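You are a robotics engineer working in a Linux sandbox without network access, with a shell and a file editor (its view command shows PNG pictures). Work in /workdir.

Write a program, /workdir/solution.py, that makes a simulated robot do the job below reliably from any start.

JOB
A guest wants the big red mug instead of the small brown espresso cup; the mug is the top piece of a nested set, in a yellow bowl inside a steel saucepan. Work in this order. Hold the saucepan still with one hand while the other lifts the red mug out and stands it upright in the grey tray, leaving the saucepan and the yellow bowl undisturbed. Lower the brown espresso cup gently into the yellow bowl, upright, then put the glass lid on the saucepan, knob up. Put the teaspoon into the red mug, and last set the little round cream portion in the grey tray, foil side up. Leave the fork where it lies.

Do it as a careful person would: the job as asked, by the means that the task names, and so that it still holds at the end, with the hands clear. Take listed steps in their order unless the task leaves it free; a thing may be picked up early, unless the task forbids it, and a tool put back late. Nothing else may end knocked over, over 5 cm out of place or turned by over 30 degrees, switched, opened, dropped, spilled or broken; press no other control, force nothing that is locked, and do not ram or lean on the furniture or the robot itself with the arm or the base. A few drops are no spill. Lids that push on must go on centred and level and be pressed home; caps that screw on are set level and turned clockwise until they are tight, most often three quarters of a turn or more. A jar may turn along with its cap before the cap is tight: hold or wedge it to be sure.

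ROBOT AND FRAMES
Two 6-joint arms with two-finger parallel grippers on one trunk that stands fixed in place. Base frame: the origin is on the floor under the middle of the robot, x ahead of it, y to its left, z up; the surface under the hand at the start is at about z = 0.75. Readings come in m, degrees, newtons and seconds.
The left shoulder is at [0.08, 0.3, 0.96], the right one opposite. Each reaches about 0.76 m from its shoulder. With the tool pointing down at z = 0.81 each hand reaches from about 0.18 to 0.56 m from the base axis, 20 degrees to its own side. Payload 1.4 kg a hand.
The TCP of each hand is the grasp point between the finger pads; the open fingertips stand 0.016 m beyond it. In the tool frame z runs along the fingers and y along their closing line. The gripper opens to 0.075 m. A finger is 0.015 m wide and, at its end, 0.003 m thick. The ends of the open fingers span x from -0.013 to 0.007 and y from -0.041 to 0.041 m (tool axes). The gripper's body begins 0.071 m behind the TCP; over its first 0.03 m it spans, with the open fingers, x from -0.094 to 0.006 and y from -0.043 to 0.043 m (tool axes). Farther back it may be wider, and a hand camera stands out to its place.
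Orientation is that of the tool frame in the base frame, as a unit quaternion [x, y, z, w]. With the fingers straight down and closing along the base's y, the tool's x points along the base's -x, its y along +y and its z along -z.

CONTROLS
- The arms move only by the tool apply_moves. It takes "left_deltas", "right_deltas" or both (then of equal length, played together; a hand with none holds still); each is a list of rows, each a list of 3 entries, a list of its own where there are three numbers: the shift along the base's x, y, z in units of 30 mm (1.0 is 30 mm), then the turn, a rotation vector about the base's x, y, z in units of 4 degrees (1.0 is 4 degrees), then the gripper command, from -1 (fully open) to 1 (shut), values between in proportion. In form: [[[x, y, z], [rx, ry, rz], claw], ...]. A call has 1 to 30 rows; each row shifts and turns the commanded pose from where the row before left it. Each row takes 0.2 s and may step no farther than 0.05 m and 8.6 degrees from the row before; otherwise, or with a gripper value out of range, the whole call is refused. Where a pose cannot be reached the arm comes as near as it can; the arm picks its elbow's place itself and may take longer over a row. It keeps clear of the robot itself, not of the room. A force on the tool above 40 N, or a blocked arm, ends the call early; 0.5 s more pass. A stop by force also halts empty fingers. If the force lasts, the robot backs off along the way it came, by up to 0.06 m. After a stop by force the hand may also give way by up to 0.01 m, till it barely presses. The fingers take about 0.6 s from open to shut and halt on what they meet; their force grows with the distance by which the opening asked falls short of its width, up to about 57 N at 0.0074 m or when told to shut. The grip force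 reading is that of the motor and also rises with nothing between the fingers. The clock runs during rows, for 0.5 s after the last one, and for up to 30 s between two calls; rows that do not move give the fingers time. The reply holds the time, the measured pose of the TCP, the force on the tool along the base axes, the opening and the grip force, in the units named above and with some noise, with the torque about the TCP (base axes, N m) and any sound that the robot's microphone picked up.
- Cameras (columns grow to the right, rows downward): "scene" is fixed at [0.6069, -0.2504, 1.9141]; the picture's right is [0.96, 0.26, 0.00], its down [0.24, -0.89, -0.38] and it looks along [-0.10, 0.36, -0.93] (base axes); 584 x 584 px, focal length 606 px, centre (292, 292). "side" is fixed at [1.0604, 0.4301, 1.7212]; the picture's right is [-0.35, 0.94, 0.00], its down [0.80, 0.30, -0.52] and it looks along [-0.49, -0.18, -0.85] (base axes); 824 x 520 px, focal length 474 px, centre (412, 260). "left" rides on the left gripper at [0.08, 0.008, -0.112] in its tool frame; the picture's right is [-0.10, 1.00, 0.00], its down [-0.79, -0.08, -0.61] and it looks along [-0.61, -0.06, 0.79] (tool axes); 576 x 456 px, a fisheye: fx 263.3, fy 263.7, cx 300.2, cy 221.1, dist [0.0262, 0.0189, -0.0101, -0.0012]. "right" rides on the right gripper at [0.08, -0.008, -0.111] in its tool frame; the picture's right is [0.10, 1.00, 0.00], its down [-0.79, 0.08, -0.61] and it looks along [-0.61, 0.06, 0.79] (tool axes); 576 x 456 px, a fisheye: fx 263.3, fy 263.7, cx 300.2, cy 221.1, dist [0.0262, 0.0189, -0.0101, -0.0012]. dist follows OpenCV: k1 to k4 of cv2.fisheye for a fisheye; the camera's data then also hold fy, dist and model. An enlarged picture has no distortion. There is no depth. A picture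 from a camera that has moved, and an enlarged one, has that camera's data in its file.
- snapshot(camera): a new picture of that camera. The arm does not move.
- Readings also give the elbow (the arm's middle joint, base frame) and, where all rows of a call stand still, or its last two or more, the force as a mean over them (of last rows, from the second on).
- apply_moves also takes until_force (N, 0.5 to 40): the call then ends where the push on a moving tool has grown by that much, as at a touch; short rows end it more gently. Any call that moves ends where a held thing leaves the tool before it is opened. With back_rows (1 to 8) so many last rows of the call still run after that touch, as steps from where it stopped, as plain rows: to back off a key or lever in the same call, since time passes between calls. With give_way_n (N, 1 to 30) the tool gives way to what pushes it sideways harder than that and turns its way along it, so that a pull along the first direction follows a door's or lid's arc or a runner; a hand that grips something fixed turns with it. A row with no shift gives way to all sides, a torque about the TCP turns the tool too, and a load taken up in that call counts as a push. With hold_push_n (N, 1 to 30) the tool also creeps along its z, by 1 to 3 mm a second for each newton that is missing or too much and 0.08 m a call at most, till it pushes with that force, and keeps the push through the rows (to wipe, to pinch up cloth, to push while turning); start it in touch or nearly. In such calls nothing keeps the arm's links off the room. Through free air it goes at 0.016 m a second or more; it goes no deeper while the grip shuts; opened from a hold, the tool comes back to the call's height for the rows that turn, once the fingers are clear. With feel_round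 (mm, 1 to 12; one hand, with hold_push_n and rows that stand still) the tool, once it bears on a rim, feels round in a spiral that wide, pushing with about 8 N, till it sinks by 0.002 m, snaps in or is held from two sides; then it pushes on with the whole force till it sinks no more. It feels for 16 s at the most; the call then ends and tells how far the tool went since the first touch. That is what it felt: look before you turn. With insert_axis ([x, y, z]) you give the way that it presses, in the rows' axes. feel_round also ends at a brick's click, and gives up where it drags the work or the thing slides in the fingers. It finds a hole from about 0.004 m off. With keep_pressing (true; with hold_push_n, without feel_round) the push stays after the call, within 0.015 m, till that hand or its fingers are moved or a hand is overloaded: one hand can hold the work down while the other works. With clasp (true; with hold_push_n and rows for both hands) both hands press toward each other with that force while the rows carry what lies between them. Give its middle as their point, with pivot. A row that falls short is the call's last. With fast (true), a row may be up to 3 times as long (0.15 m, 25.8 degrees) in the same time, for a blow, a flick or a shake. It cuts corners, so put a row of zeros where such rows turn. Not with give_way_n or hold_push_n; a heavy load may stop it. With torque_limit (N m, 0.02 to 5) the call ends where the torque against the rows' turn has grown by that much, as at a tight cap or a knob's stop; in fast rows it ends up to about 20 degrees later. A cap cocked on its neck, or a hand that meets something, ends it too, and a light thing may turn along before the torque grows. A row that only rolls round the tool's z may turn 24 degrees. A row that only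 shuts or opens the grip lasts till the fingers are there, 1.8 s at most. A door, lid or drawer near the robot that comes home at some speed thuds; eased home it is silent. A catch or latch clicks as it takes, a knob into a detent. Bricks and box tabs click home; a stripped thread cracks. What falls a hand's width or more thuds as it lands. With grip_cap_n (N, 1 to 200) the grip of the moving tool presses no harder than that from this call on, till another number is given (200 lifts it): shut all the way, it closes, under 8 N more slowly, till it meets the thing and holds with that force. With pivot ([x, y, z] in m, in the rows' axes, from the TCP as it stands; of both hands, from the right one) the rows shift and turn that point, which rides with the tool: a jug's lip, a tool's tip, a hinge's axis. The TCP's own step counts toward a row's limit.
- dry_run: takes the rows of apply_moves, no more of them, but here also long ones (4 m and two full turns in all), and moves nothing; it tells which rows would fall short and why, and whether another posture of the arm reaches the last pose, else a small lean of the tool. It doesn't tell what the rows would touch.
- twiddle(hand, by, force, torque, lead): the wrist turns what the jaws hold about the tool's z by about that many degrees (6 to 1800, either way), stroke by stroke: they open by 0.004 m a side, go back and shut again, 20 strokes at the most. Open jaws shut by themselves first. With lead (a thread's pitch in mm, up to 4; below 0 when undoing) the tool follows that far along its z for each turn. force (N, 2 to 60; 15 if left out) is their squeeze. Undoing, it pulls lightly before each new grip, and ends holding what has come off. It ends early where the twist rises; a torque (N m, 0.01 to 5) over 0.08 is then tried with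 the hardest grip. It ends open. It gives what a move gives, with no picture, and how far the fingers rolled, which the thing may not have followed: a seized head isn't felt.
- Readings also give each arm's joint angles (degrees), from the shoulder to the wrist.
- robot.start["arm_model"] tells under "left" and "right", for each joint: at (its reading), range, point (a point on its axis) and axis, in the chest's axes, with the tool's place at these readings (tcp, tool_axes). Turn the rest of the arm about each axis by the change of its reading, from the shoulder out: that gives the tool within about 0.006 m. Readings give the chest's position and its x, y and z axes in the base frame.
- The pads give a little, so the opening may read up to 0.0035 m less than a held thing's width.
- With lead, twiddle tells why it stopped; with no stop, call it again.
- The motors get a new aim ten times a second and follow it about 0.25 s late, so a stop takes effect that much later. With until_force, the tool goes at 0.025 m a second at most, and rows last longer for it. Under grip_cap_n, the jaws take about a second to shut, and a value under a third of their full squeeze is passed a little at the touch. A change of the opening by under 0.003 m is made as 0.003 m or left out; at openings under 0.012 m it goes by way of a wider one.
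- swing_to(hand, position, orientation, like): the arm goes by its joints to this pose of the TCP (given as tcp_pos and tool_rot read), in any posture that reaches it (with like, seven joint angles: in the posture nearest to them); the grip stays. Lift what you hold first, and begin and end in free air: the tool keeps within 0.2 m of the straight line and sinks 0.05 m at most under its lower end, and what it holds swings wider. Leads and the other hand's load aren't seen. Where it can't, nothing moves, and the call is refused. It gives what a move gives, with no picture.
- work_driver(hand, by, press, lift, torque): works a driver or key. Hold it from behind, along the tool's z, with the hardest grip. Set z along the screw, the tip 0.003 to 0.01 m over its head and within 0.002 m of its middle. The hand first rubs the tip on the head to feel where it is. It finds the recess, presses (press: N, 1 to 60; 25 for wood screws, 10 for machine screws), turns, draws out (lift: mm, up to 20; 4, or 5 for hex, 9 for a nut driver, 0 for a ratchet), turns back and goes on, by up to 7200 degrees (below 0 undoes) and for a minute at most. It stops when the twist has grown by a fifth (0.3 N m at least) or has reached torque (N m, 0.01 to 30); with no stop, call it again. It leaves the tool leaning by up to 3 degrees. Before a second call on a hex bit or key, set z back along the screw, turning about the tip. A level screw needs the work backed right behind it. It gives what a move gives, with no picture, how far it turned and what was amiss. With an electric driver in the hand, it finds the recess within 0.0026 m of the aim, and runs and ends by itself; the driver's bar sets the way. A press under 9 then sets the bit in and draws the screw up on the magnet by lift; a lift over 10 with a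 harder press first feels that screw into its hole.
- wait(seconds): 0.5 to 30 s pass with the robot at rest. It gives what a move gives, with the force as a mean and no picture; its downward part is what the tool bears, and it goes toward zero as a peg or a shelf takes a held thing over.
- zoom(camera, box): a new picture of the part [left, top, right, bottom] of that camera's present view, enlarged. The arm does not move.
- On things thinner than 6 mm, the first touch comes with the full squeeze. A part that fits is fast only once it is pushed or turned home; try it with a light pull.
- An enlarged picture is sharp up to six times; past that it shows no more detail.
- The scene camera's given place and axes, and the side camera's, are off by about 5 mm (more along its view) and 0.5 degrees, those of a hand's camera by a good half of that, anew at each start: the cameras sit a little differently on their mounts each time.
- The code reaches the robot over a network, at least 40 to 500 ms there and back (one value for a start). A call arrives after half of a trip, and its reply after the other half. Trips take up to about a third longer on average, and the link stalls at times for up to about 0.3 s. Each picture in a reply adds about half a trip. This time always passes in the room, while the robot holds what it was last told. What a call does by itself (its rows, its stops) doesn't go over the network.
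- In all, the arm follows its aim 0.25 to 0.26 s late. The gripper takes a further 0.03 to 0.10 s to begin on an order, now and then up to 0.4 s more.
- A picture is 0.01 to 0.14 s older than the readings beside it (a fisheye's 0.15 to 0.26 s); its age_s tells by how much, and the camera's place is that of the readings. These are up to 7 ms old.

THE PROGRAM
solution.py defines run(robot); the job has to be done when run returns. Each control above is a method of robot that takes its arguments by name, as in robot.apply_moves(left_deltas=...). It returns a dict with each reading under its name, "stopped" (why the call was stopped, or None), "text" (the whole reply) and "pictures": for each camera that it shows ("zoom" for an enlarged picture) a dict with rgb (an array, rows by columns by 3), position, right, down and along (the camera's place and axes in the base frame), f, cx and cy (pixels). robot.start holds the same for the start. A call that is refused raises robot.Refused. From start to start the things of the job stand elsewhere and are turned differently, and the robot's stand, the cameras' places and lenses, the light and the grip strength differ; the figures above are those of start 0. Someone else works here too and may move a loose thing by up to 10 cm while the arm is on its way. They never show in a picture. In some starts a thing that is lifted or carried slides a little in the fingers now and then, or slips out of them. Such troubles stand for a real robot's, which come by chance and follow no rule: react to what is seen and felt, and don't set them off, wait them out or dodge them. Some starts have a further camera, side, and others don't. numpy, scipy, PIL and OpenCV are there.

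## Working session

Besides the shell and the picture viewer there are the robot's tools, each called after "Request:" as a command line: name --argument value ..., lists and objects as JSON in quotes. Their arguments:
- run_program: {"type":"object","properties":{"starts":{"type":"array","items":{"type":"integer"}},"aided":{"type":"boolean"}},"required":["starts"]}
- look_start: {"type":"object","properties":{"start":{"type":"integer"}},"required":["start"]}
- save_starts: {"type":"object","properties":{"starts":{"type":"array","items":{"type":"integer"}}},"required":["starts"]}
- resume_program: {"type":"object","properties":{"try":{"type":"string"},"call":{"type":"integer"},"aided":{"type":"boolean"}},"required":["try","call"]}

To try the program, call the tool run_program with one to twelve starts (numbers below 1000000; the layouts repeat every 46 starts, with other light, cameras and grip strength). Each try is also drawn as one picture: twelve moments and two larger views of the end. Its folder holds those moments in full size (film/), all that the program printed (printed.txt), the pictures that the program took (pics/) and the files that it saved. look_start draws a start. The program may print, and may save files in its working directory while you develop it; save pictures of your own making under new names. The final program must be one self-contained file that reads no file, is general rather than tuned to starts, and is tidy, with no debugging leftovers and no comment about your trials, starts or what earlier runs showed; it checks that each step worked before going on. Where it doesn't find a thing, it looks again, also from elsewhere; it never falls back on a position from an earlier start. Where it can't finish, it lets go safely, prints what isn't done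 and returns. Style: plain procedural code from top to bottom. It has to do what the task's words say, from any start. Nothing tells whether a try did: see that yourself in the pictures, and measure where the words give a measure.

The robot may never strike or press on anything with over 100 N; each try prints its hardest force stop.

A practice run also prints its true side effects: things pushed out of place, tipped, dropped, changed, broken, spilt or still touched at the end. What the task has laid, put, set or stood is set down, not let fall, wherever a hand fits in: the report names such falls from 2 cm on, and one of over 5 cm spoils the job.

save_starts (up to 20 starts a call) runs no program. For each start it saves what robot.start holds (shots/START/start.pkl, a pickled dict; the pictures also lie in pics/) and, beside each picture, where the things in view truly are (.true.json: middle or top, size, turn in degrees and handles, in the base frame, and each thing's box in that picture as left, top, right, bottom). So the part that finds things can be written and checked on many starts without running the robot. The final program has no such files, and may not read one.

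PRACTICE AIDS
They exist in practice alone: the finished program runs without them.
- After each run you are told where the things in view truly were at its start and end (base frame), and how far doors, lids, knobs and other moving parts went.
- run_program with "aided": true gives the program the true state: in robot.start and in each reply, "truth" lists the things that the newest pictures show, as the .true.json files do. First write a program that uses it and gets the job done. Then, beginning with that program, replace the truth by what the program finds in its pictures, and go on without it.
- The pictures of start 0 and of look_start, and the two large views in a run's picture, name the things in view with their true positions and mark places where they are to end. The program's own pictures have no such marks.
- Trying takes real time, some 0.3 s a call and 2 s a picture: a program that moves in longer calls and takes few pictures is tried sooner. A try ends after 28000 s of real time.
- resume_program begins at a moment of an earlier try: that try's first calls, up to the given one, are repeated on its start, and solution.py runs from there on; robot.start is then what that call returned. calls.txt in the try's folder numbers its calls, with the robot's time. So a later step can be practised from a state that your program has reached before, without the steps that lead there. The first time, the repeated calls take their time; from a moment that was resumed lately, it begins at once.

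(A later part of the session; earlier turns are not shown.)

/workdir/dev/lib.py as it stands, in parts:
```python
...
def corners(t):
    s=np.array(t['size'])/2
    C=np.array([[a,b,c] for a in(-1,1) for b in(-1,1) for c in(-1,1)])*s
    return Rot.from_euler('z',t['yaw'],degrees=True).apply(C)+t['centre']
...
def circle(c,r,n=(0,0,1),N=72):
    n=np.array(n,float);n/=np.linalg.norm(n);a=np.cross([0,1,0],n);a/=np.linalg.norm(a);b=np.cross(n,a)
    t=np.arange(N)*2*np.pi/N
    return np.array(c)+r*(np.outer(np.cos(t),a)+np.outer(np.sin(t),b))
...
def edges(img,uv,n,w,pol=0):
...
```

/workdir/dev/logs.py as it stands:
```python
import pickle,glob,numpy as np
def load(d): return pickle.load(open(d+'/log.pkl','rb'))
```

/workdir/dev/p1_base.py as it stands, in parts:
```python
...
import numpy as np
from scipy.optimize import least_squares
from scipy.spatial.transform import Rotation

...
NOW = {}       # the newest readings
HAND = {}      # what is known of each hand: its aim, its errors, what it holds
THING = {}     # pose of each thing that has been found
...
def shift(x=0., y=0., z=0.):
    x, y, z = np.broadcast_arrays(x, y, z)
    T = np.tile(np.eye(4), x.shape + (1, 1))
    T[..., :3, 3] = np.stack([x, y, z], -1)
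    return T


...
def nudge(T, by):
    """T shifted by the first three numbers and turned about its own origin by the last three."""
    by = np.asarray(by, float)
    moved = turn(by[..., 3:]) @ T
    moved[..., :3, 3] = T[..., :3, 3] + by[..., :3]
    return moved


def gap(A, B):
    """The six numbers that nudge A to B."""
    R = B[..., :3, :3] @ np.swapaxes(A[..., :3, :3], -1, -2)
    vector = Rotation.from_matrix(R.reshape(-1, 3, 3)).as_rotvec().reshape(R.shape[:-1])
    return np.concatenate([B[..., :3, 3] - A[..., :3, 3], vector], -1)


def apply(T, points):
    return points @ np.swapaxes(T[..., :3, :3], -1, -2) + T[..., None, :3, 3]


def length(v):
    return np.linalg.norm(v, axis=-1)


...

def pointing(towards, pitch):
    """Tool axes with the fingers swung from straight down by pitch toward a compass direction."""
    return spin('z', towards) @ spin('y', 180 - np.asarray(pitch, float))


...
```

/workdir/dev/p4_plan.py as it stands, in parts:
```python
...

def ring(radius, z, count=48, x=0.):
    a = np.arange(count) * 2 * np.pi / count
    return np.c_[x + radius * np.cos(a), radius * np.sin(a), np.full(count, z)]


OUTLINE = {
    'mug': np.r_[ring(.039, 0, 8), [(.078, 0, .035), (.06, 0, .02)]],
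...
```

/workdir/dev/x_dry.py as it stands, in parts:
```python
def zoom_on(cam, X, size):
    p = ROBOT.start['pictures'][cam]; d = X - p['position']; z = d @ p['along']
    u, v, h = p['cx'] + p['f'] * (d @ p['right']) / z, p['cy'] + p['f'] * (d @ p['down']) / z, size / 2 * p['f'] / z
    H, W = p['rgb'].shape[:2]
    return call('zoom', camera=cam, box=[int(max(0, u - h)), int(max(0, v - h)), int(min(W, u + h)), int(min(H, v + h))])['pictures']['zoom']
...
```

View /workdir/dev/g1.png

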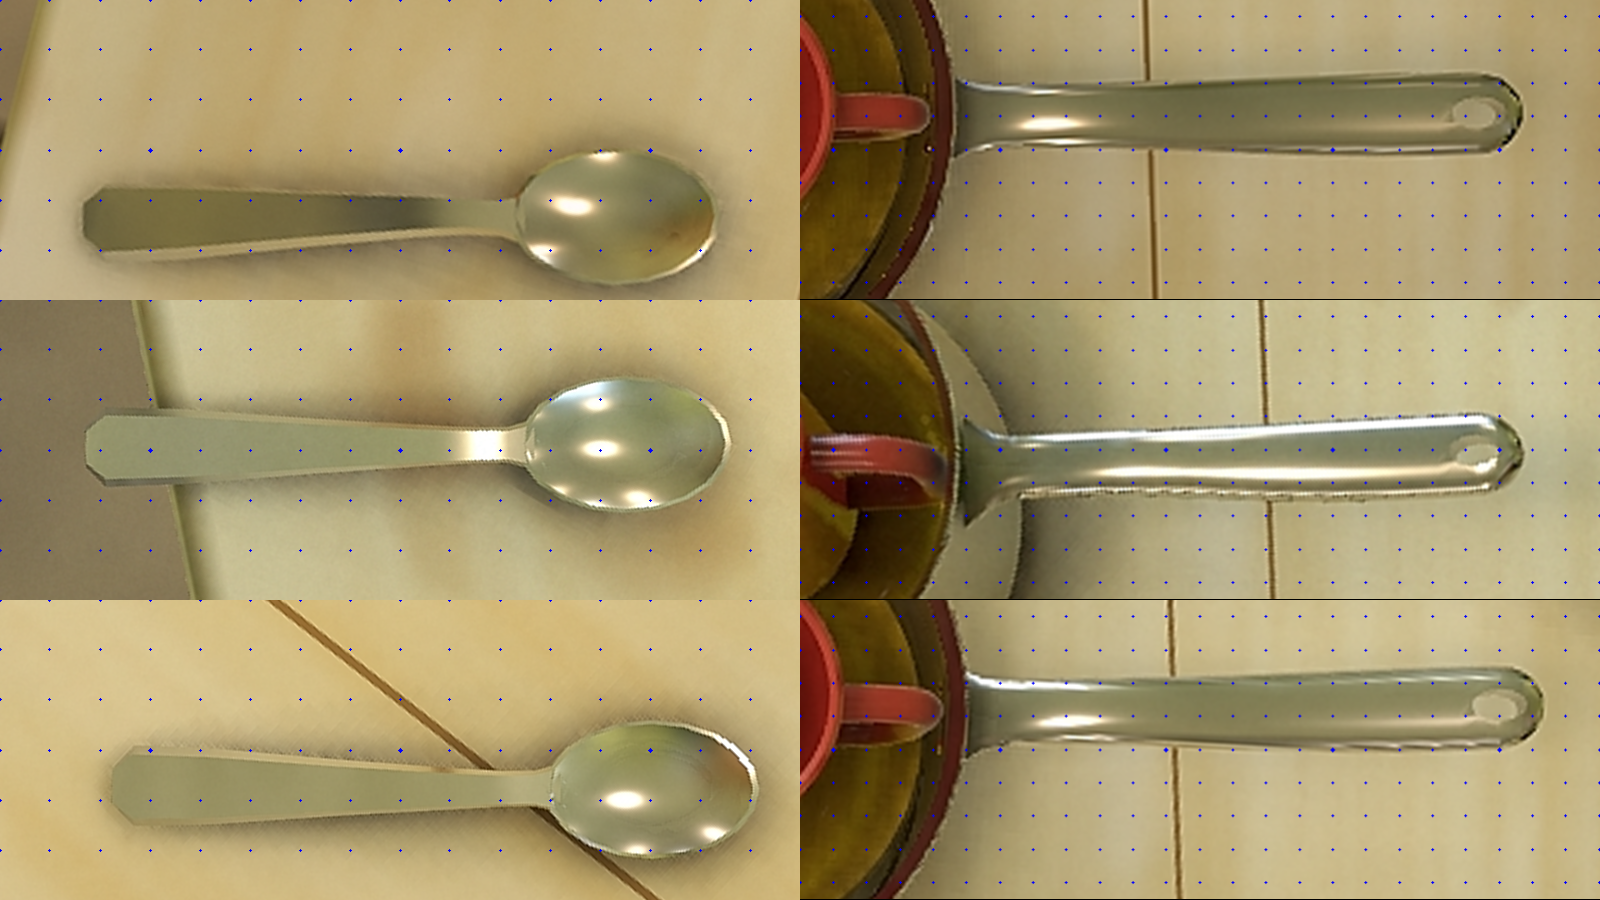

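```bash
cd /workdir; python3 - <<'E'
s=open('dev/p4_plan.py').read()
ring='''def ring(radius, z, count=48, x=0.):
    a = np.arange(count) * 2 * np.pi / count
    return np.c_[x + radius * np.cos(a), radius * np.sin(a), np.full(count, z)]


'''
s=s.replace('\n'+ring,'')
open('dev/p4_plan.py','w').write(s)
s=open('dev/p1_base.py').read()
s=s.replace('''def pointing(''','''def ring(radius, z, count=40):
    a = np.arange(count) * 2 * np.pi / count
    return np.c_[radius * np.cos(a), radius * np.sin(a), np.full(count, z)]


def pointing(''').replace("from scipy.optimize import least_squares\n","")
open('dev/p1_base.py','w').write(s)
E
cat > dev/p3_see.py <<'E'


# ---------------------------------------------------------------- fitting outlines to pictures
# Each thing's frame has its origin on its underside and its x along its handle (the spoon's: toward its bowl).
# A shape is a list of parts. A part is a set of points, whose outline in the picture is an edge of a given tone.

TONES = {'dark': (-.33, -.33, -.33), 'red': (1, -1.2, 0), 'grey': (-.8, 0, 1), 'yellow': (.4, .6, -1.3), 'any': None}


def part(points, tone, solid=True, keep=lambda p: p[:, 0] < 9):
    return np.array(points, float), tone, solid, keep


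def mirrored(half):
    return np.r_[half, np.array(half)[::-1] * [1, -1, 1]]


def rings(*profile):
    return np.concatenate([ring(radius, z) for radius, z in profile])


def rectangle(x, y, z):
    return mirrored([(x, y - .006, z), (x - .006, y, z), (.006 - x, y, z), (-x, y - .006, z)])


FINGER = np.array([(-.04, .0375, -.034), (-.022, .0375, -.004), (-.008, .0375, .0095), (.004, .0375, .012),
                   (.004, .0405, .0158), (.004, .042, .011), (.004, .0437, .004), (.004, .0455, -.005),
                   (.004, .048, -.013), (.004, .051, -.021), (.004, .056, -.032), (.004, .0595, -.042),
                   (.004, .063, -.056)])
PAN_HANDLE = mirrored([(.1, .0085, .078), (.15, .01, .083), (.2, .0113, .087), (.243, .012, .092), (.252, .008, .093),
                       (.256, .002, .093)])
SPOON_HANDLE = mirrored([(.023, .003, .005), (-.0595, .0075, .002), (-.0645, .0035, .002)])
SHAPES = {
    'fingers': [part(FINGER * [1, side, 1], 'dark', False, lambda p: (p[:, 0] > .003) | (p[:, 2] > -.02))
                for side in (1, -1)],
    'pan': [part(ring(.0885, .0915), 'any'), part(PAN_HANDLE, 'any', False, lambda p: p[:, 0] > .115)],
    'bowl': [part(ring(.068, .06), 'any')],
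    'mug': [part(rings((.0385, .094), (.0385, .05)), 'red', keep=lambda p: p[:, 2] > .066),
            part(ring(.035, .095), 'any')],
    'cup': [part(ring(.031, .059), 'dark')],
    'lid': [part(ring(.09, .008), 'any'),
            part(rings((.012, .058), (.018, .056), (.0205, .052), (.0195, .048), (.01, .042)), 'dark',
                 keep=lambda p: p[:, 2] > .045)],
    'cream': [part(rings((.0205, .019), (.0145, 0)), 'dark')],
    'spoon': [part(SPOON_HANDLE, 'any', False, lambda p: p[:, 0] < .018),
              part(ring(1, .008) * [.0205, .0135, 1] + [.044, 0, 0], 'any')],
    'tray': [part(np.r_[rectangle(.102, .1125, .028), rectangle(.096, .106, 0)], 'grey')],
}


def as_view(picture):
    """A picture with its camera's pose and lens."""
    T = shift(*picture['position'])
    T[:3, :3] = Rotation.from_matrix(np.c_[picture['right'], picture['down'], picture['along']]).as_matrix()
    rgb = np.asarray(picture['rgb'], np.float32)
    return dict(T=T, rgb=rgb, focal=np.array([picture['f'], picture.get('fy', picture['f'])]),
                centre=np.array([picture['cx'], picture['cy']]) - .5, seen=np.ones(rgb.shape[:2], np.uint8),
                dist=picture['dist'] if picture.get('model') == 'fisheye' else None)


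def project(view, points):
    local = (points - view['T'][:3, 3]) @ view['T'][:3, :3]
    if view['dist'] is None:
        return view['centre'] + view['focal'] * local[..., :2] / np.maximum(local[..., 2:], 1e-3)
    off = np.hypot(local[..., :1], local[..., 1:2]) + 1e-9
    angle = np.arctan2(off, local[..., 2:])
    bent = angle * np.polyval([*view['dist'][::-1], 1], np.minimum(angle * angle, 1.6))
    return view['centre'] + view['focal'] * local[..., :2] * (bent / off)


def sample(image, pixels):
    pixels = np.clip(pixels, -9, 9999).astype(np.float32)
    return cv2.remap(image, pixels[..., 0], pixels[..., 1], cv2.INTER_LINEAR)


def outline(points, eye):
    """The points that bound a convex solid as seen from eye, in order."""
    ahead = points.mean(0) - eye
    flat = (points - eye) @ np.linalg.svd(ahead[None])[2][1:].T / ((points - eye) @ ahead)[:, None]
    return points[cv2.convexHull(flat.astype(np.float32), returnPoints=False)[:, 0]]


def spaced(corners, spacing):
    loop = np.r_[corners, corners[:1]]
    run = np.r_[0, np.cumsum(length(np.diff(loop, axis=0)))]
    return np.stack([np.interp(np.arange(0, run[-1], spacing), run, axis) for axis in loop.T], -1)


def hide(view, T, points):
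    """Mark what a convex solid covers in the picture."""
    edge = spaced(outline(apply(T, points), view['T'][:3, 3]), .005)
    edge = [np.clip(project(view, edge), -3000, 3000).astype(np.int32)]
    cv2.fillPoly(view['seen'], edge, 0)
    cv2.polylines(view['seen'], edge, True, 0, 7)


def trace(view, name, T, count):
    """About count points on the shape's outline, with their outward normals in the picture and their tones."""
    eye = apply(np.linalg.inv(T), view['T'][None, :3, 3])[0]
    loops = [outline(points, eye) if solid else points for points, _, solid, _ in SHAPES[name]]
    found = []
    for loop, (_, tone, _, keep) in zip(loops, SHAPES[name]):
        points = spaced(loop, length(loop - np.roll(loop, 1, 0)).sum() * len(loops) / count)
        pixels = project(view, apply(T, points))
        along = np.roll(pixels, -1, 0) - np.roll(pixels, 1, 0)
        normals = along[:, ::-1] * [1, -1] / (length(along)[:, None] + 1e-9)
        normals *= np.sign(((pixels - pixels.mean(0)) * normals).sum())
        found.append((points[keep(points)], normals[keep(points)], np.full(keep(points).sum(), tone)))
    return [np.concatenate(column) for column in zip(*found)]


def contrast(step, tone):
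    """How much a change of colour, from outside to inside, looks like an edge of this tone."""
    if TONES[tone] is not None:
        return np.maximum(step @ np.float32(TONES[tone]), 0)
    mean = step.mean(-1, keepdims=True)
    return np.sqrt(mean[..., 0] ** 2 + 2 * ((step - mean) ** 2).sum(-1))


def edge_maps(view, tones, directions):
    """For each tone and each of 16 outward directions, how clear an edge there is at each pixel."""
    smooth = cv2.GaussianBlur(view['rgb'], (0, 0), 1.)
    level = smooth.mean(-1, keepdims=True) + 25
    dx, dy = (cv2.Sobel(smooth, -1, *order) / (-3 * level) for order in ((1, 0), (0, 1)))
    maps = {}
    for tone, k in set(zip(tones, directions)):
        c, s = float(np.cos(k * np.pi / 8)), float(np.sin(k * np.pi / 8))
        clear = np.maximum(contrast(c * dx + s * dy, tone) - contrast(s * dx - c * dy, 'any'), 0)
        maps[tone, k] = clear / (clear + .08)
    return maps


def sensitivity(view, T, points, normals, sigma):
    """Pixels that each outline point moves outward for one sigma of each of the pose's six numbers."""
    moved = project(view, apply(nudge(T, np.diag(sigma) * .01), points)) - project(view, apply(T, points))
    return (moved * normals).sum(-1).T * 100


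def search(view, name, guess, sigma):
    """The likeliest offsets (in sigmas) from the guess, found by trying many and improving the best."""
    points, normals, tones = trace(view, name, guess, 90)
    directions = np.round(np.arctan2(normals[:, 1], normals[:, 0]) * 8 / np.pi).astype(int) % 16
    maps = edge_maps(view, tones, directions)
    J = sensitivity(view, guess, points, normals, sigma)
    chance = np.random.default_rng(0)
    crowd = np.r_[np.zeros((1, 6)), chance.normal(size=(9000, 6))][:, None]
    for blur, stride in ((4, 5), (3, 3), (2, 2), (1, 1.2), (1, 0)):
        pixels = project(view, apply(nudge(guess, crowd.reshape(-1, 6) * sigma), points))
        seen = sample(view['seen'], pixels)
        score = 0
        for (tone, k), clear in maps.items():
            these = (tones == tone) & (directions == k)
            spread = cv2.blur(cv2.dilate(clear, np.ones((2 * blur - 1,) * 2)), (2 * blur - 1,) * 2)
            score = score + (sample(spread, pixels[:, these]) * seen[:, these]).sum(1)
        score = (score + .25 * (1 - seen).sum(1)) / len(points)
        score = score.reshape(crowd.shape[:2]) - .006 * (crowd ** 2).sum(-1)
        best = crowd[np.arange(len(crowd)), score.argmax(1)][np.argsort(-score.max(1))[:40]]
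        scatter = np.linalg.inv(J.T @ J / len(J) / (stride / 2 + 1e-6) ** 2 + 4 * np.eye(6))
        crowd = best[:, None] + np.r_[np.zeros((1, 6)), chance.normal(size=(50, 6)) @ np.linalg.cholesky(scatter).T]
    return best


def refine(view, name, guess, sigma, offset):
    """Draw the outline onto the nearest edges. Returns the pose and the share of the outline that lies on one."""
    smooth = cv2.GaussianBlur(view['rgb'], (0, 0), .8)
    across = np.arange(-6, 6.01, .5)
    for reach in (3, 3, 2, 2, 1.5, 1.5, 1.5):
        T = nudge(guess, offset * sigma)
        points, normals, tones = trace(view, name, T, 200)
        pixels = project(view, apply(T, points))[:, None] + normals[:, None] * across[:, None]
        seen = sample(view['seen'], pixels)[:, 6:-6].min(1) > 0
        colours = sample(smooth, pixels)
        steps = (colours[:, :-4] - colours[:, 4:]) / (colours.mean((1, 2), keepdims=True) + 25)
        strength = np.zeros(steps.shape[:2])
        for tone in set(tones):
            strength[tones == tone] = contrast(steps[tones == tone], tone)
        before, here, after = strength[:, :-2], strength[:, 1:-1], strength[:, 2:]
        peaks = (here >= before) & (here > after)
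        places = across[3:-3] + .25 * peaks * (before - after) / np.minimum(before - 2 * here + after, -1e-9)
        choice = np.arange(len(points)), (peaks * here * np.exp(-.5 * (places / reach) ** 2)).argmax(1)
        miss, clear = places[choice], (peaks * here)[choice]
        weight = seen * clear / (clear + .05) / (1 + (2 * miss / reach) ** 2) * 80 / len(points)
        J = sensitivity(view, T, points, normals, sigma)
        offset = offset + np.linalg.solve(J.T * weight @ J + np.eye(6), J.T * weight @ miss - offset)
    good = seen * np.clip(clear / .05, 0, 1) * np.clip(2 - np.abs(miss) / .8, 0, 1)
    dbg_fit(view, name, pixels[:, 12], seen, good, miss)  # DBG
    return nudge(guess, offset * sigma), good.sum() / max(seen.sum(), .4 * len(seen))


def fit(view, name, guess, across, height, lean, yaw):
    """The pose of a shape near a guess that may be off by these amounts (m, m, degrees, degrees), and its quality."""
    sigma = np.r_[across, across, height, np.radians([lean, lean, yaw])]
    return refine(view, name, guess, sigma, search(view, name, guess, sigma)[0])
E
cat >> dev/dbg.py <<'E'
_FIT = {}
def dbg_fit(view, name, px, seen, good, miss):
    _FIT.update(view=view, name=name, px=px, seen=seen, good=good, miss=miss)
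def dbg_draw(label='', crop=True, size=400):
    f = _FIT; im = np.clip(f['view']['rgb'][..., ::-1], 0, 255).astype(np.uint8)
    im = np.where(f['view']['seen'][..., None] > 0, im, im // 2 + np.uint8([50, 0, 0]))
    px = np.clip(f['px'], 0, im.shape[1::-1]); lo, hi = px.min(0), px.max(0); c = (lo + hi) / 2; r = max((hi - lo).max() / 2 + 25, 70) if crop else 290
    k = size / (2 * r); M = np.array([[k, 0, size / 2 - k * c[0]], [0, k, size / 2 - k * c[1]]])
    im = cv2.warpAffine(im, M, (size, size), flags=cv2.INTER_CUBIC)
    for p, s, g in zip(f['px'] * k + M[:, 2], f['seen'], f['good']):
        if np.abs(p).max() < 2000: cv2.circle(im, (int(p[0] * 16), int(p[1] * 16)), 14, (0, 255, 0) if g > .5 else (255, 0, 255) if s else (255, 200, 0), -1, cv2.LINE_AA, 4)
    cv2.putText(im, label, (3, size - 6), 0, .45, (0, 0, 0), 3); cv2.putText(im, label, (3, size - 6), 0, .45, (255, 255, 255), 1)
    return im
E
cat > dev/env.py <<'E'
import sys,time,glob,json,pickle
sys.path.insert(0,'/workdir/dev')
import os
exec(''.join(open('/workdir/dev/'+f).read() for f in('p1_base.py','dbg.py','p2_move.py','p3_see.py','p3b_find.py','p4_plan.py','p5_grips.py') if os.path.exists('/workdir/dev/'+f)))
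def dbg(*a): pass
from logs import load
def sheet(ims,out,cols):
    while len(ims)%cols: ims.append(0*ims[0])
    cv2.imwrite(out,np.vstack([np.hstack(ims[i:i+cols]) for i in range(0,len(ims),cols)]))
def restore(e):
    NOW.update(e['NOW']);HAND.clear();HAND.update(e['HAND']);THING.clear();THING.update(e['THING'])
E
cat > /tmp/t2.py <<'E'
exec(open('/workdir/dev/env.py').read())
ims=[]
for k,d in enumerate(sorted(glob.glob('runs/01[12]_*'))):
    for e in load(d):
        if e['kind']!='zoom':continue
        v=as_view(e['pic'])
        for n in [e['name']]+(['mug'] if e['name']=='pan' else []):
            t=time.time();G=e['truth'][n]
            T,q=fit(v,n,G,.01,.006,.6 if n!='mug' else 2,3 if n in('pan','spoon','tray') else 0)
            g=gap(G,T);m=_FIT['miss'][_FIT['good']>.3]
            print(d[-7:],n,'q %.2f'%q,np.round(g[:3]*1e3,1),np.round(np.degrees(g[3:]),1),'mean miss %.2f'%m.mean(),'%.1fs'%(time.time()-t))
            if k in(1,3,7): ims.append(dbg_draw('%s %.2f'%(n,q),size=280))
sheet(ims,'dev/g1.png',7)
E
python3 /tmp/t2.py | sort -k2,2 -s
```

```text
_start0 cream q 0.96 [ 2.2  7.4 14. ] [0.2 0.5 0. ] mean miss 0.20 0.5s
_start8 cream q 0.96 [ 3.7 -7.8 12.4] [-0.4  0.2  0. ] mean miss 0.19 0.5s
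_start1 cream q 0.71 [ 8.2 -3.6 14.7] [-0.6  0.3  0. ] mean miss 0.27 0.4s
start17 cream q 0.66 [-0.5  6.4  8.3] [-0.5 -0.3 -0. ] mean miss 0.19 0.5s
start20 cream q 0.93 [ 1.9  8.3 20. ] [-0.1  0.   0. ] mean miss 0.31 0.5s
start26 cream q 0.52 [ 8.3  3.  11.7] [-0.4  0.1  0. ] mean miss 0.37 0.5s
start33 cream q 0.92 [-3.9  0.3 12.5] [-0.4  0.8 -0. ] mean miss 0.20 0.5s
start42 cream q 0.76 [ 1.9 -9.  22.1] [-0.5  0.3  0. ] mean miss 0.42 0.4s
_start0 cup q 0.94 [ 0.5 -3.8 27.5] [0.5 0.2 0. ] mean miss 0.19 0.5s
_start8 cup q 0.95 [  3.8 -15.1  25.6] [0.3 0.2 0. ] mean miss 0.17 0.5s
_start1 cup q 0.94 [ 7.2 -4.4 30.3] [-0.2  0.2  0. ] mean miss 0.19 0.4s
start17 cup q 0.97 [-9.9  0.1 24.5] [ 0.1 -0.5 -0. ] mean miss 0.15 0.5s
start20 cup q 0.61 [ 1.9 10.8 -4.4] [-0.4 -0.4  0. ] mean miss -0.12 0.5s
start26 cup q 0.55 [ 11.    2.6 -11.1] [-0.   0.4  0. ] mean miss -0.23 0.5s
start33 cup q 0.96 [-5.5 -5.7 30.5] [ 0.4  0.3 -0. ] mean miss 0.21 0.4s
start42 cup q 0.57 [  1.9  -7.6 -11.9] [-0.3  0.   0. ] mean miss -0.21 0.4s
_start0 lid q 0.85 [-3.4  7.6  4.3] [ 0.5 -0.  -0. ] mean miss 0.16 0.9s
_start8 lid q 0.95 [  2.7 -12.4  -6.9] [ 0.  -0.2 -0. ] mean miss 0.01 1.0s
_start1 lid q 0.92 [ 5.6 -6.8  3. ] [-0.5 -0.1 -0. ] mean miss 0.02 0.9s
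start17 lid q 0.93 [-0.7  2.6  0.6] [ 0.1 -0.5  0. ] mean miss 0.15 1.0s
start20 lid q 0.92 [ 0.7  6.6 15.7] [ 0.5 -0.3 -0. ] mean miss 0.16 1.0s
start26 lid q 0.97 [ 5.2  5.6 18.4] [-0.  -0.1  0. ] mean miss 0.14 1.0s
start33 lid q 0.96 [-8.5 -0.6 -2.5] [ 0.   0.1 -0. ] mean miss 0.04 0.9s
start42 lid q 0.93 [  0.6 -12.7  10.7] [-0.3  0.1  0. ] mean miss 0.07 0.9s
_start0 mug q 0.95 [-2.9  7.1 14.6] [ 1.9  1.  -0. ] mean miss 0.22 0.9s
_start8 mug q 0.98 [ 0.1 -9.4 19.6] [-0.5  1.8 -0. ] mean miss 0.28 0.8s
_start1 mug q 0.78 [ 3.8 -4.2 19.4] [-2.1  1.2  0. ] mean miss 0.30 0.8s
start17 mug q 0.81 [-1.7  5.7 12.4] [-0.6 -1.8  0. ] mean miss 0.19 0.8s
start20 mug q 0.85 [-1.3  7.4 26.9] [ 0.8  1.  -0. ] mean miss 0.40 0.8s
start26 mug q 0.70 [ 5.5  1.8 22. ] [-3.6 -0.   0. ] mean miss 0.52 0.7s
start33 mug q 0.84 [-11.1   1.7  19.2] [ 0.9  3.2 -0. ] mean miss 0.31 0.7s
start42 mug q 0.81 [ -3.7 -10.7  27.1] [-2.   2.3 -0. ] mean miss 0.44 0.7s
_start0 pan q 0.90 [-2.3 10.7 -3.7] [-0.1 -0.   0.5] mean miss -0.04 0.8s
_start8 pan q 0.95 [  1.6 -11.7  -7.6] [ 0.2 -0.  -0.3] mean miss 0.02 0.7s
_start1 pan q 0.94 [ 6.6 -7.7 -0.5] [ 0.1 -0.  -0.1] mean miss 0.08 0.7s
start17 pan q 0.78 [ 3.3  1.7 -6.9] [ 0.4 -0.1  0.4] mean miss -0.18 0.7s
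start20 pan q 0.92 [2.4 8.3 2. ] [-0.   0.1  0.2] mean miss 0.02 0.7s
start26 pan q 0.94 [8.6 2.3 6.1] [ 0.2 -0.2  0.1] mean miss -0.08 0.6s
start33 pan q 0.93 [-7.8 -1.5 -5.7] [ 0.  -0.2  0. ] mean miss 0.09 0.6s
start42 pan q 0.92 [ -0.2 -12.2   7.6] [-0.1 -0.1 -0.3] mean miss 0.10 0.7s
_start0 spoon q 0.70 [-2.4  7.5  2.8] [0.3 0.1 1.2] mean miss -0.05 0.7s
_start8 spoon q 0.69 [  2.9 -12.4  -5.4] [-0.1 -0.  -0.4] mean miss -0.15 0.7s
_start1 spoon q 0.77 [ 5.3 -8.1 -4.2] [ 0.1 -0.  -0.3] mean miss 0.02 0.7s
start17 spoon q 0.75 [  1.7   0.3 -11.8] [0.  0.1 0.9] mean miss -0.25 0.8s
start20 spoon q 0.73 [ 0.8 12.5 -0.1] [ 0.2  0.1 -1.1] mean miss -0.06 0.7s
start26 spoon q 0.80 [ 4.9  3.7 -0.8] [0.  0.  0.3] mean miss -0.06 0.7s
start33 spoon q 0.64 [-10.3  -2.5  -5.6] [-0.3 -0.2 -0.8] mean miss -0.27 0.6s
start42 spoon q 0.82 [-2.3 -9.8 -1.7] [ 0.1 -0.   0.3] mean miss -0.14 0.6s
_start0 tray q 1.00 [-1.4  8.6 -0.6] [ 0.2 -0.2  0.2] mean miss -0.01 0.4s
_start8 tray q 0.94 [  0.9 -14.2  -6.9] [ 1.5  0.4 -0.1] mean miss -0.09 0.4s
_start1 tray q 0.76 [  8.1 -11.4  -0.8] [-0.3 -0.1  0.5] mean miss -0.01 0.4s
start17 tray q 0.75 [ 5.4  0.4 -9.3] [-0.3  0.1  0.1] mean miss -0.06 0.4s
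start20 tray q 0.98 [2.3 7.9 5. ] [ 0.2  0.6 -0. ] mean miss 0.02 0.4s
start26 tray q 0.73 [9.8 0.8 5.6] [ 0.  -0.2  0.5] mean miss 0.01 0.4s
start33 tray q 0.98 [-7.9 -4.8 -6.9] [ 0.5 -0.3 -0.2] mean miss -0.05 0.4s
start42 tray q 0.78 [ -1.9 -17.7   5.2] [-0.1  1.3 -0.2] mean miss 0.03 0.4s
```

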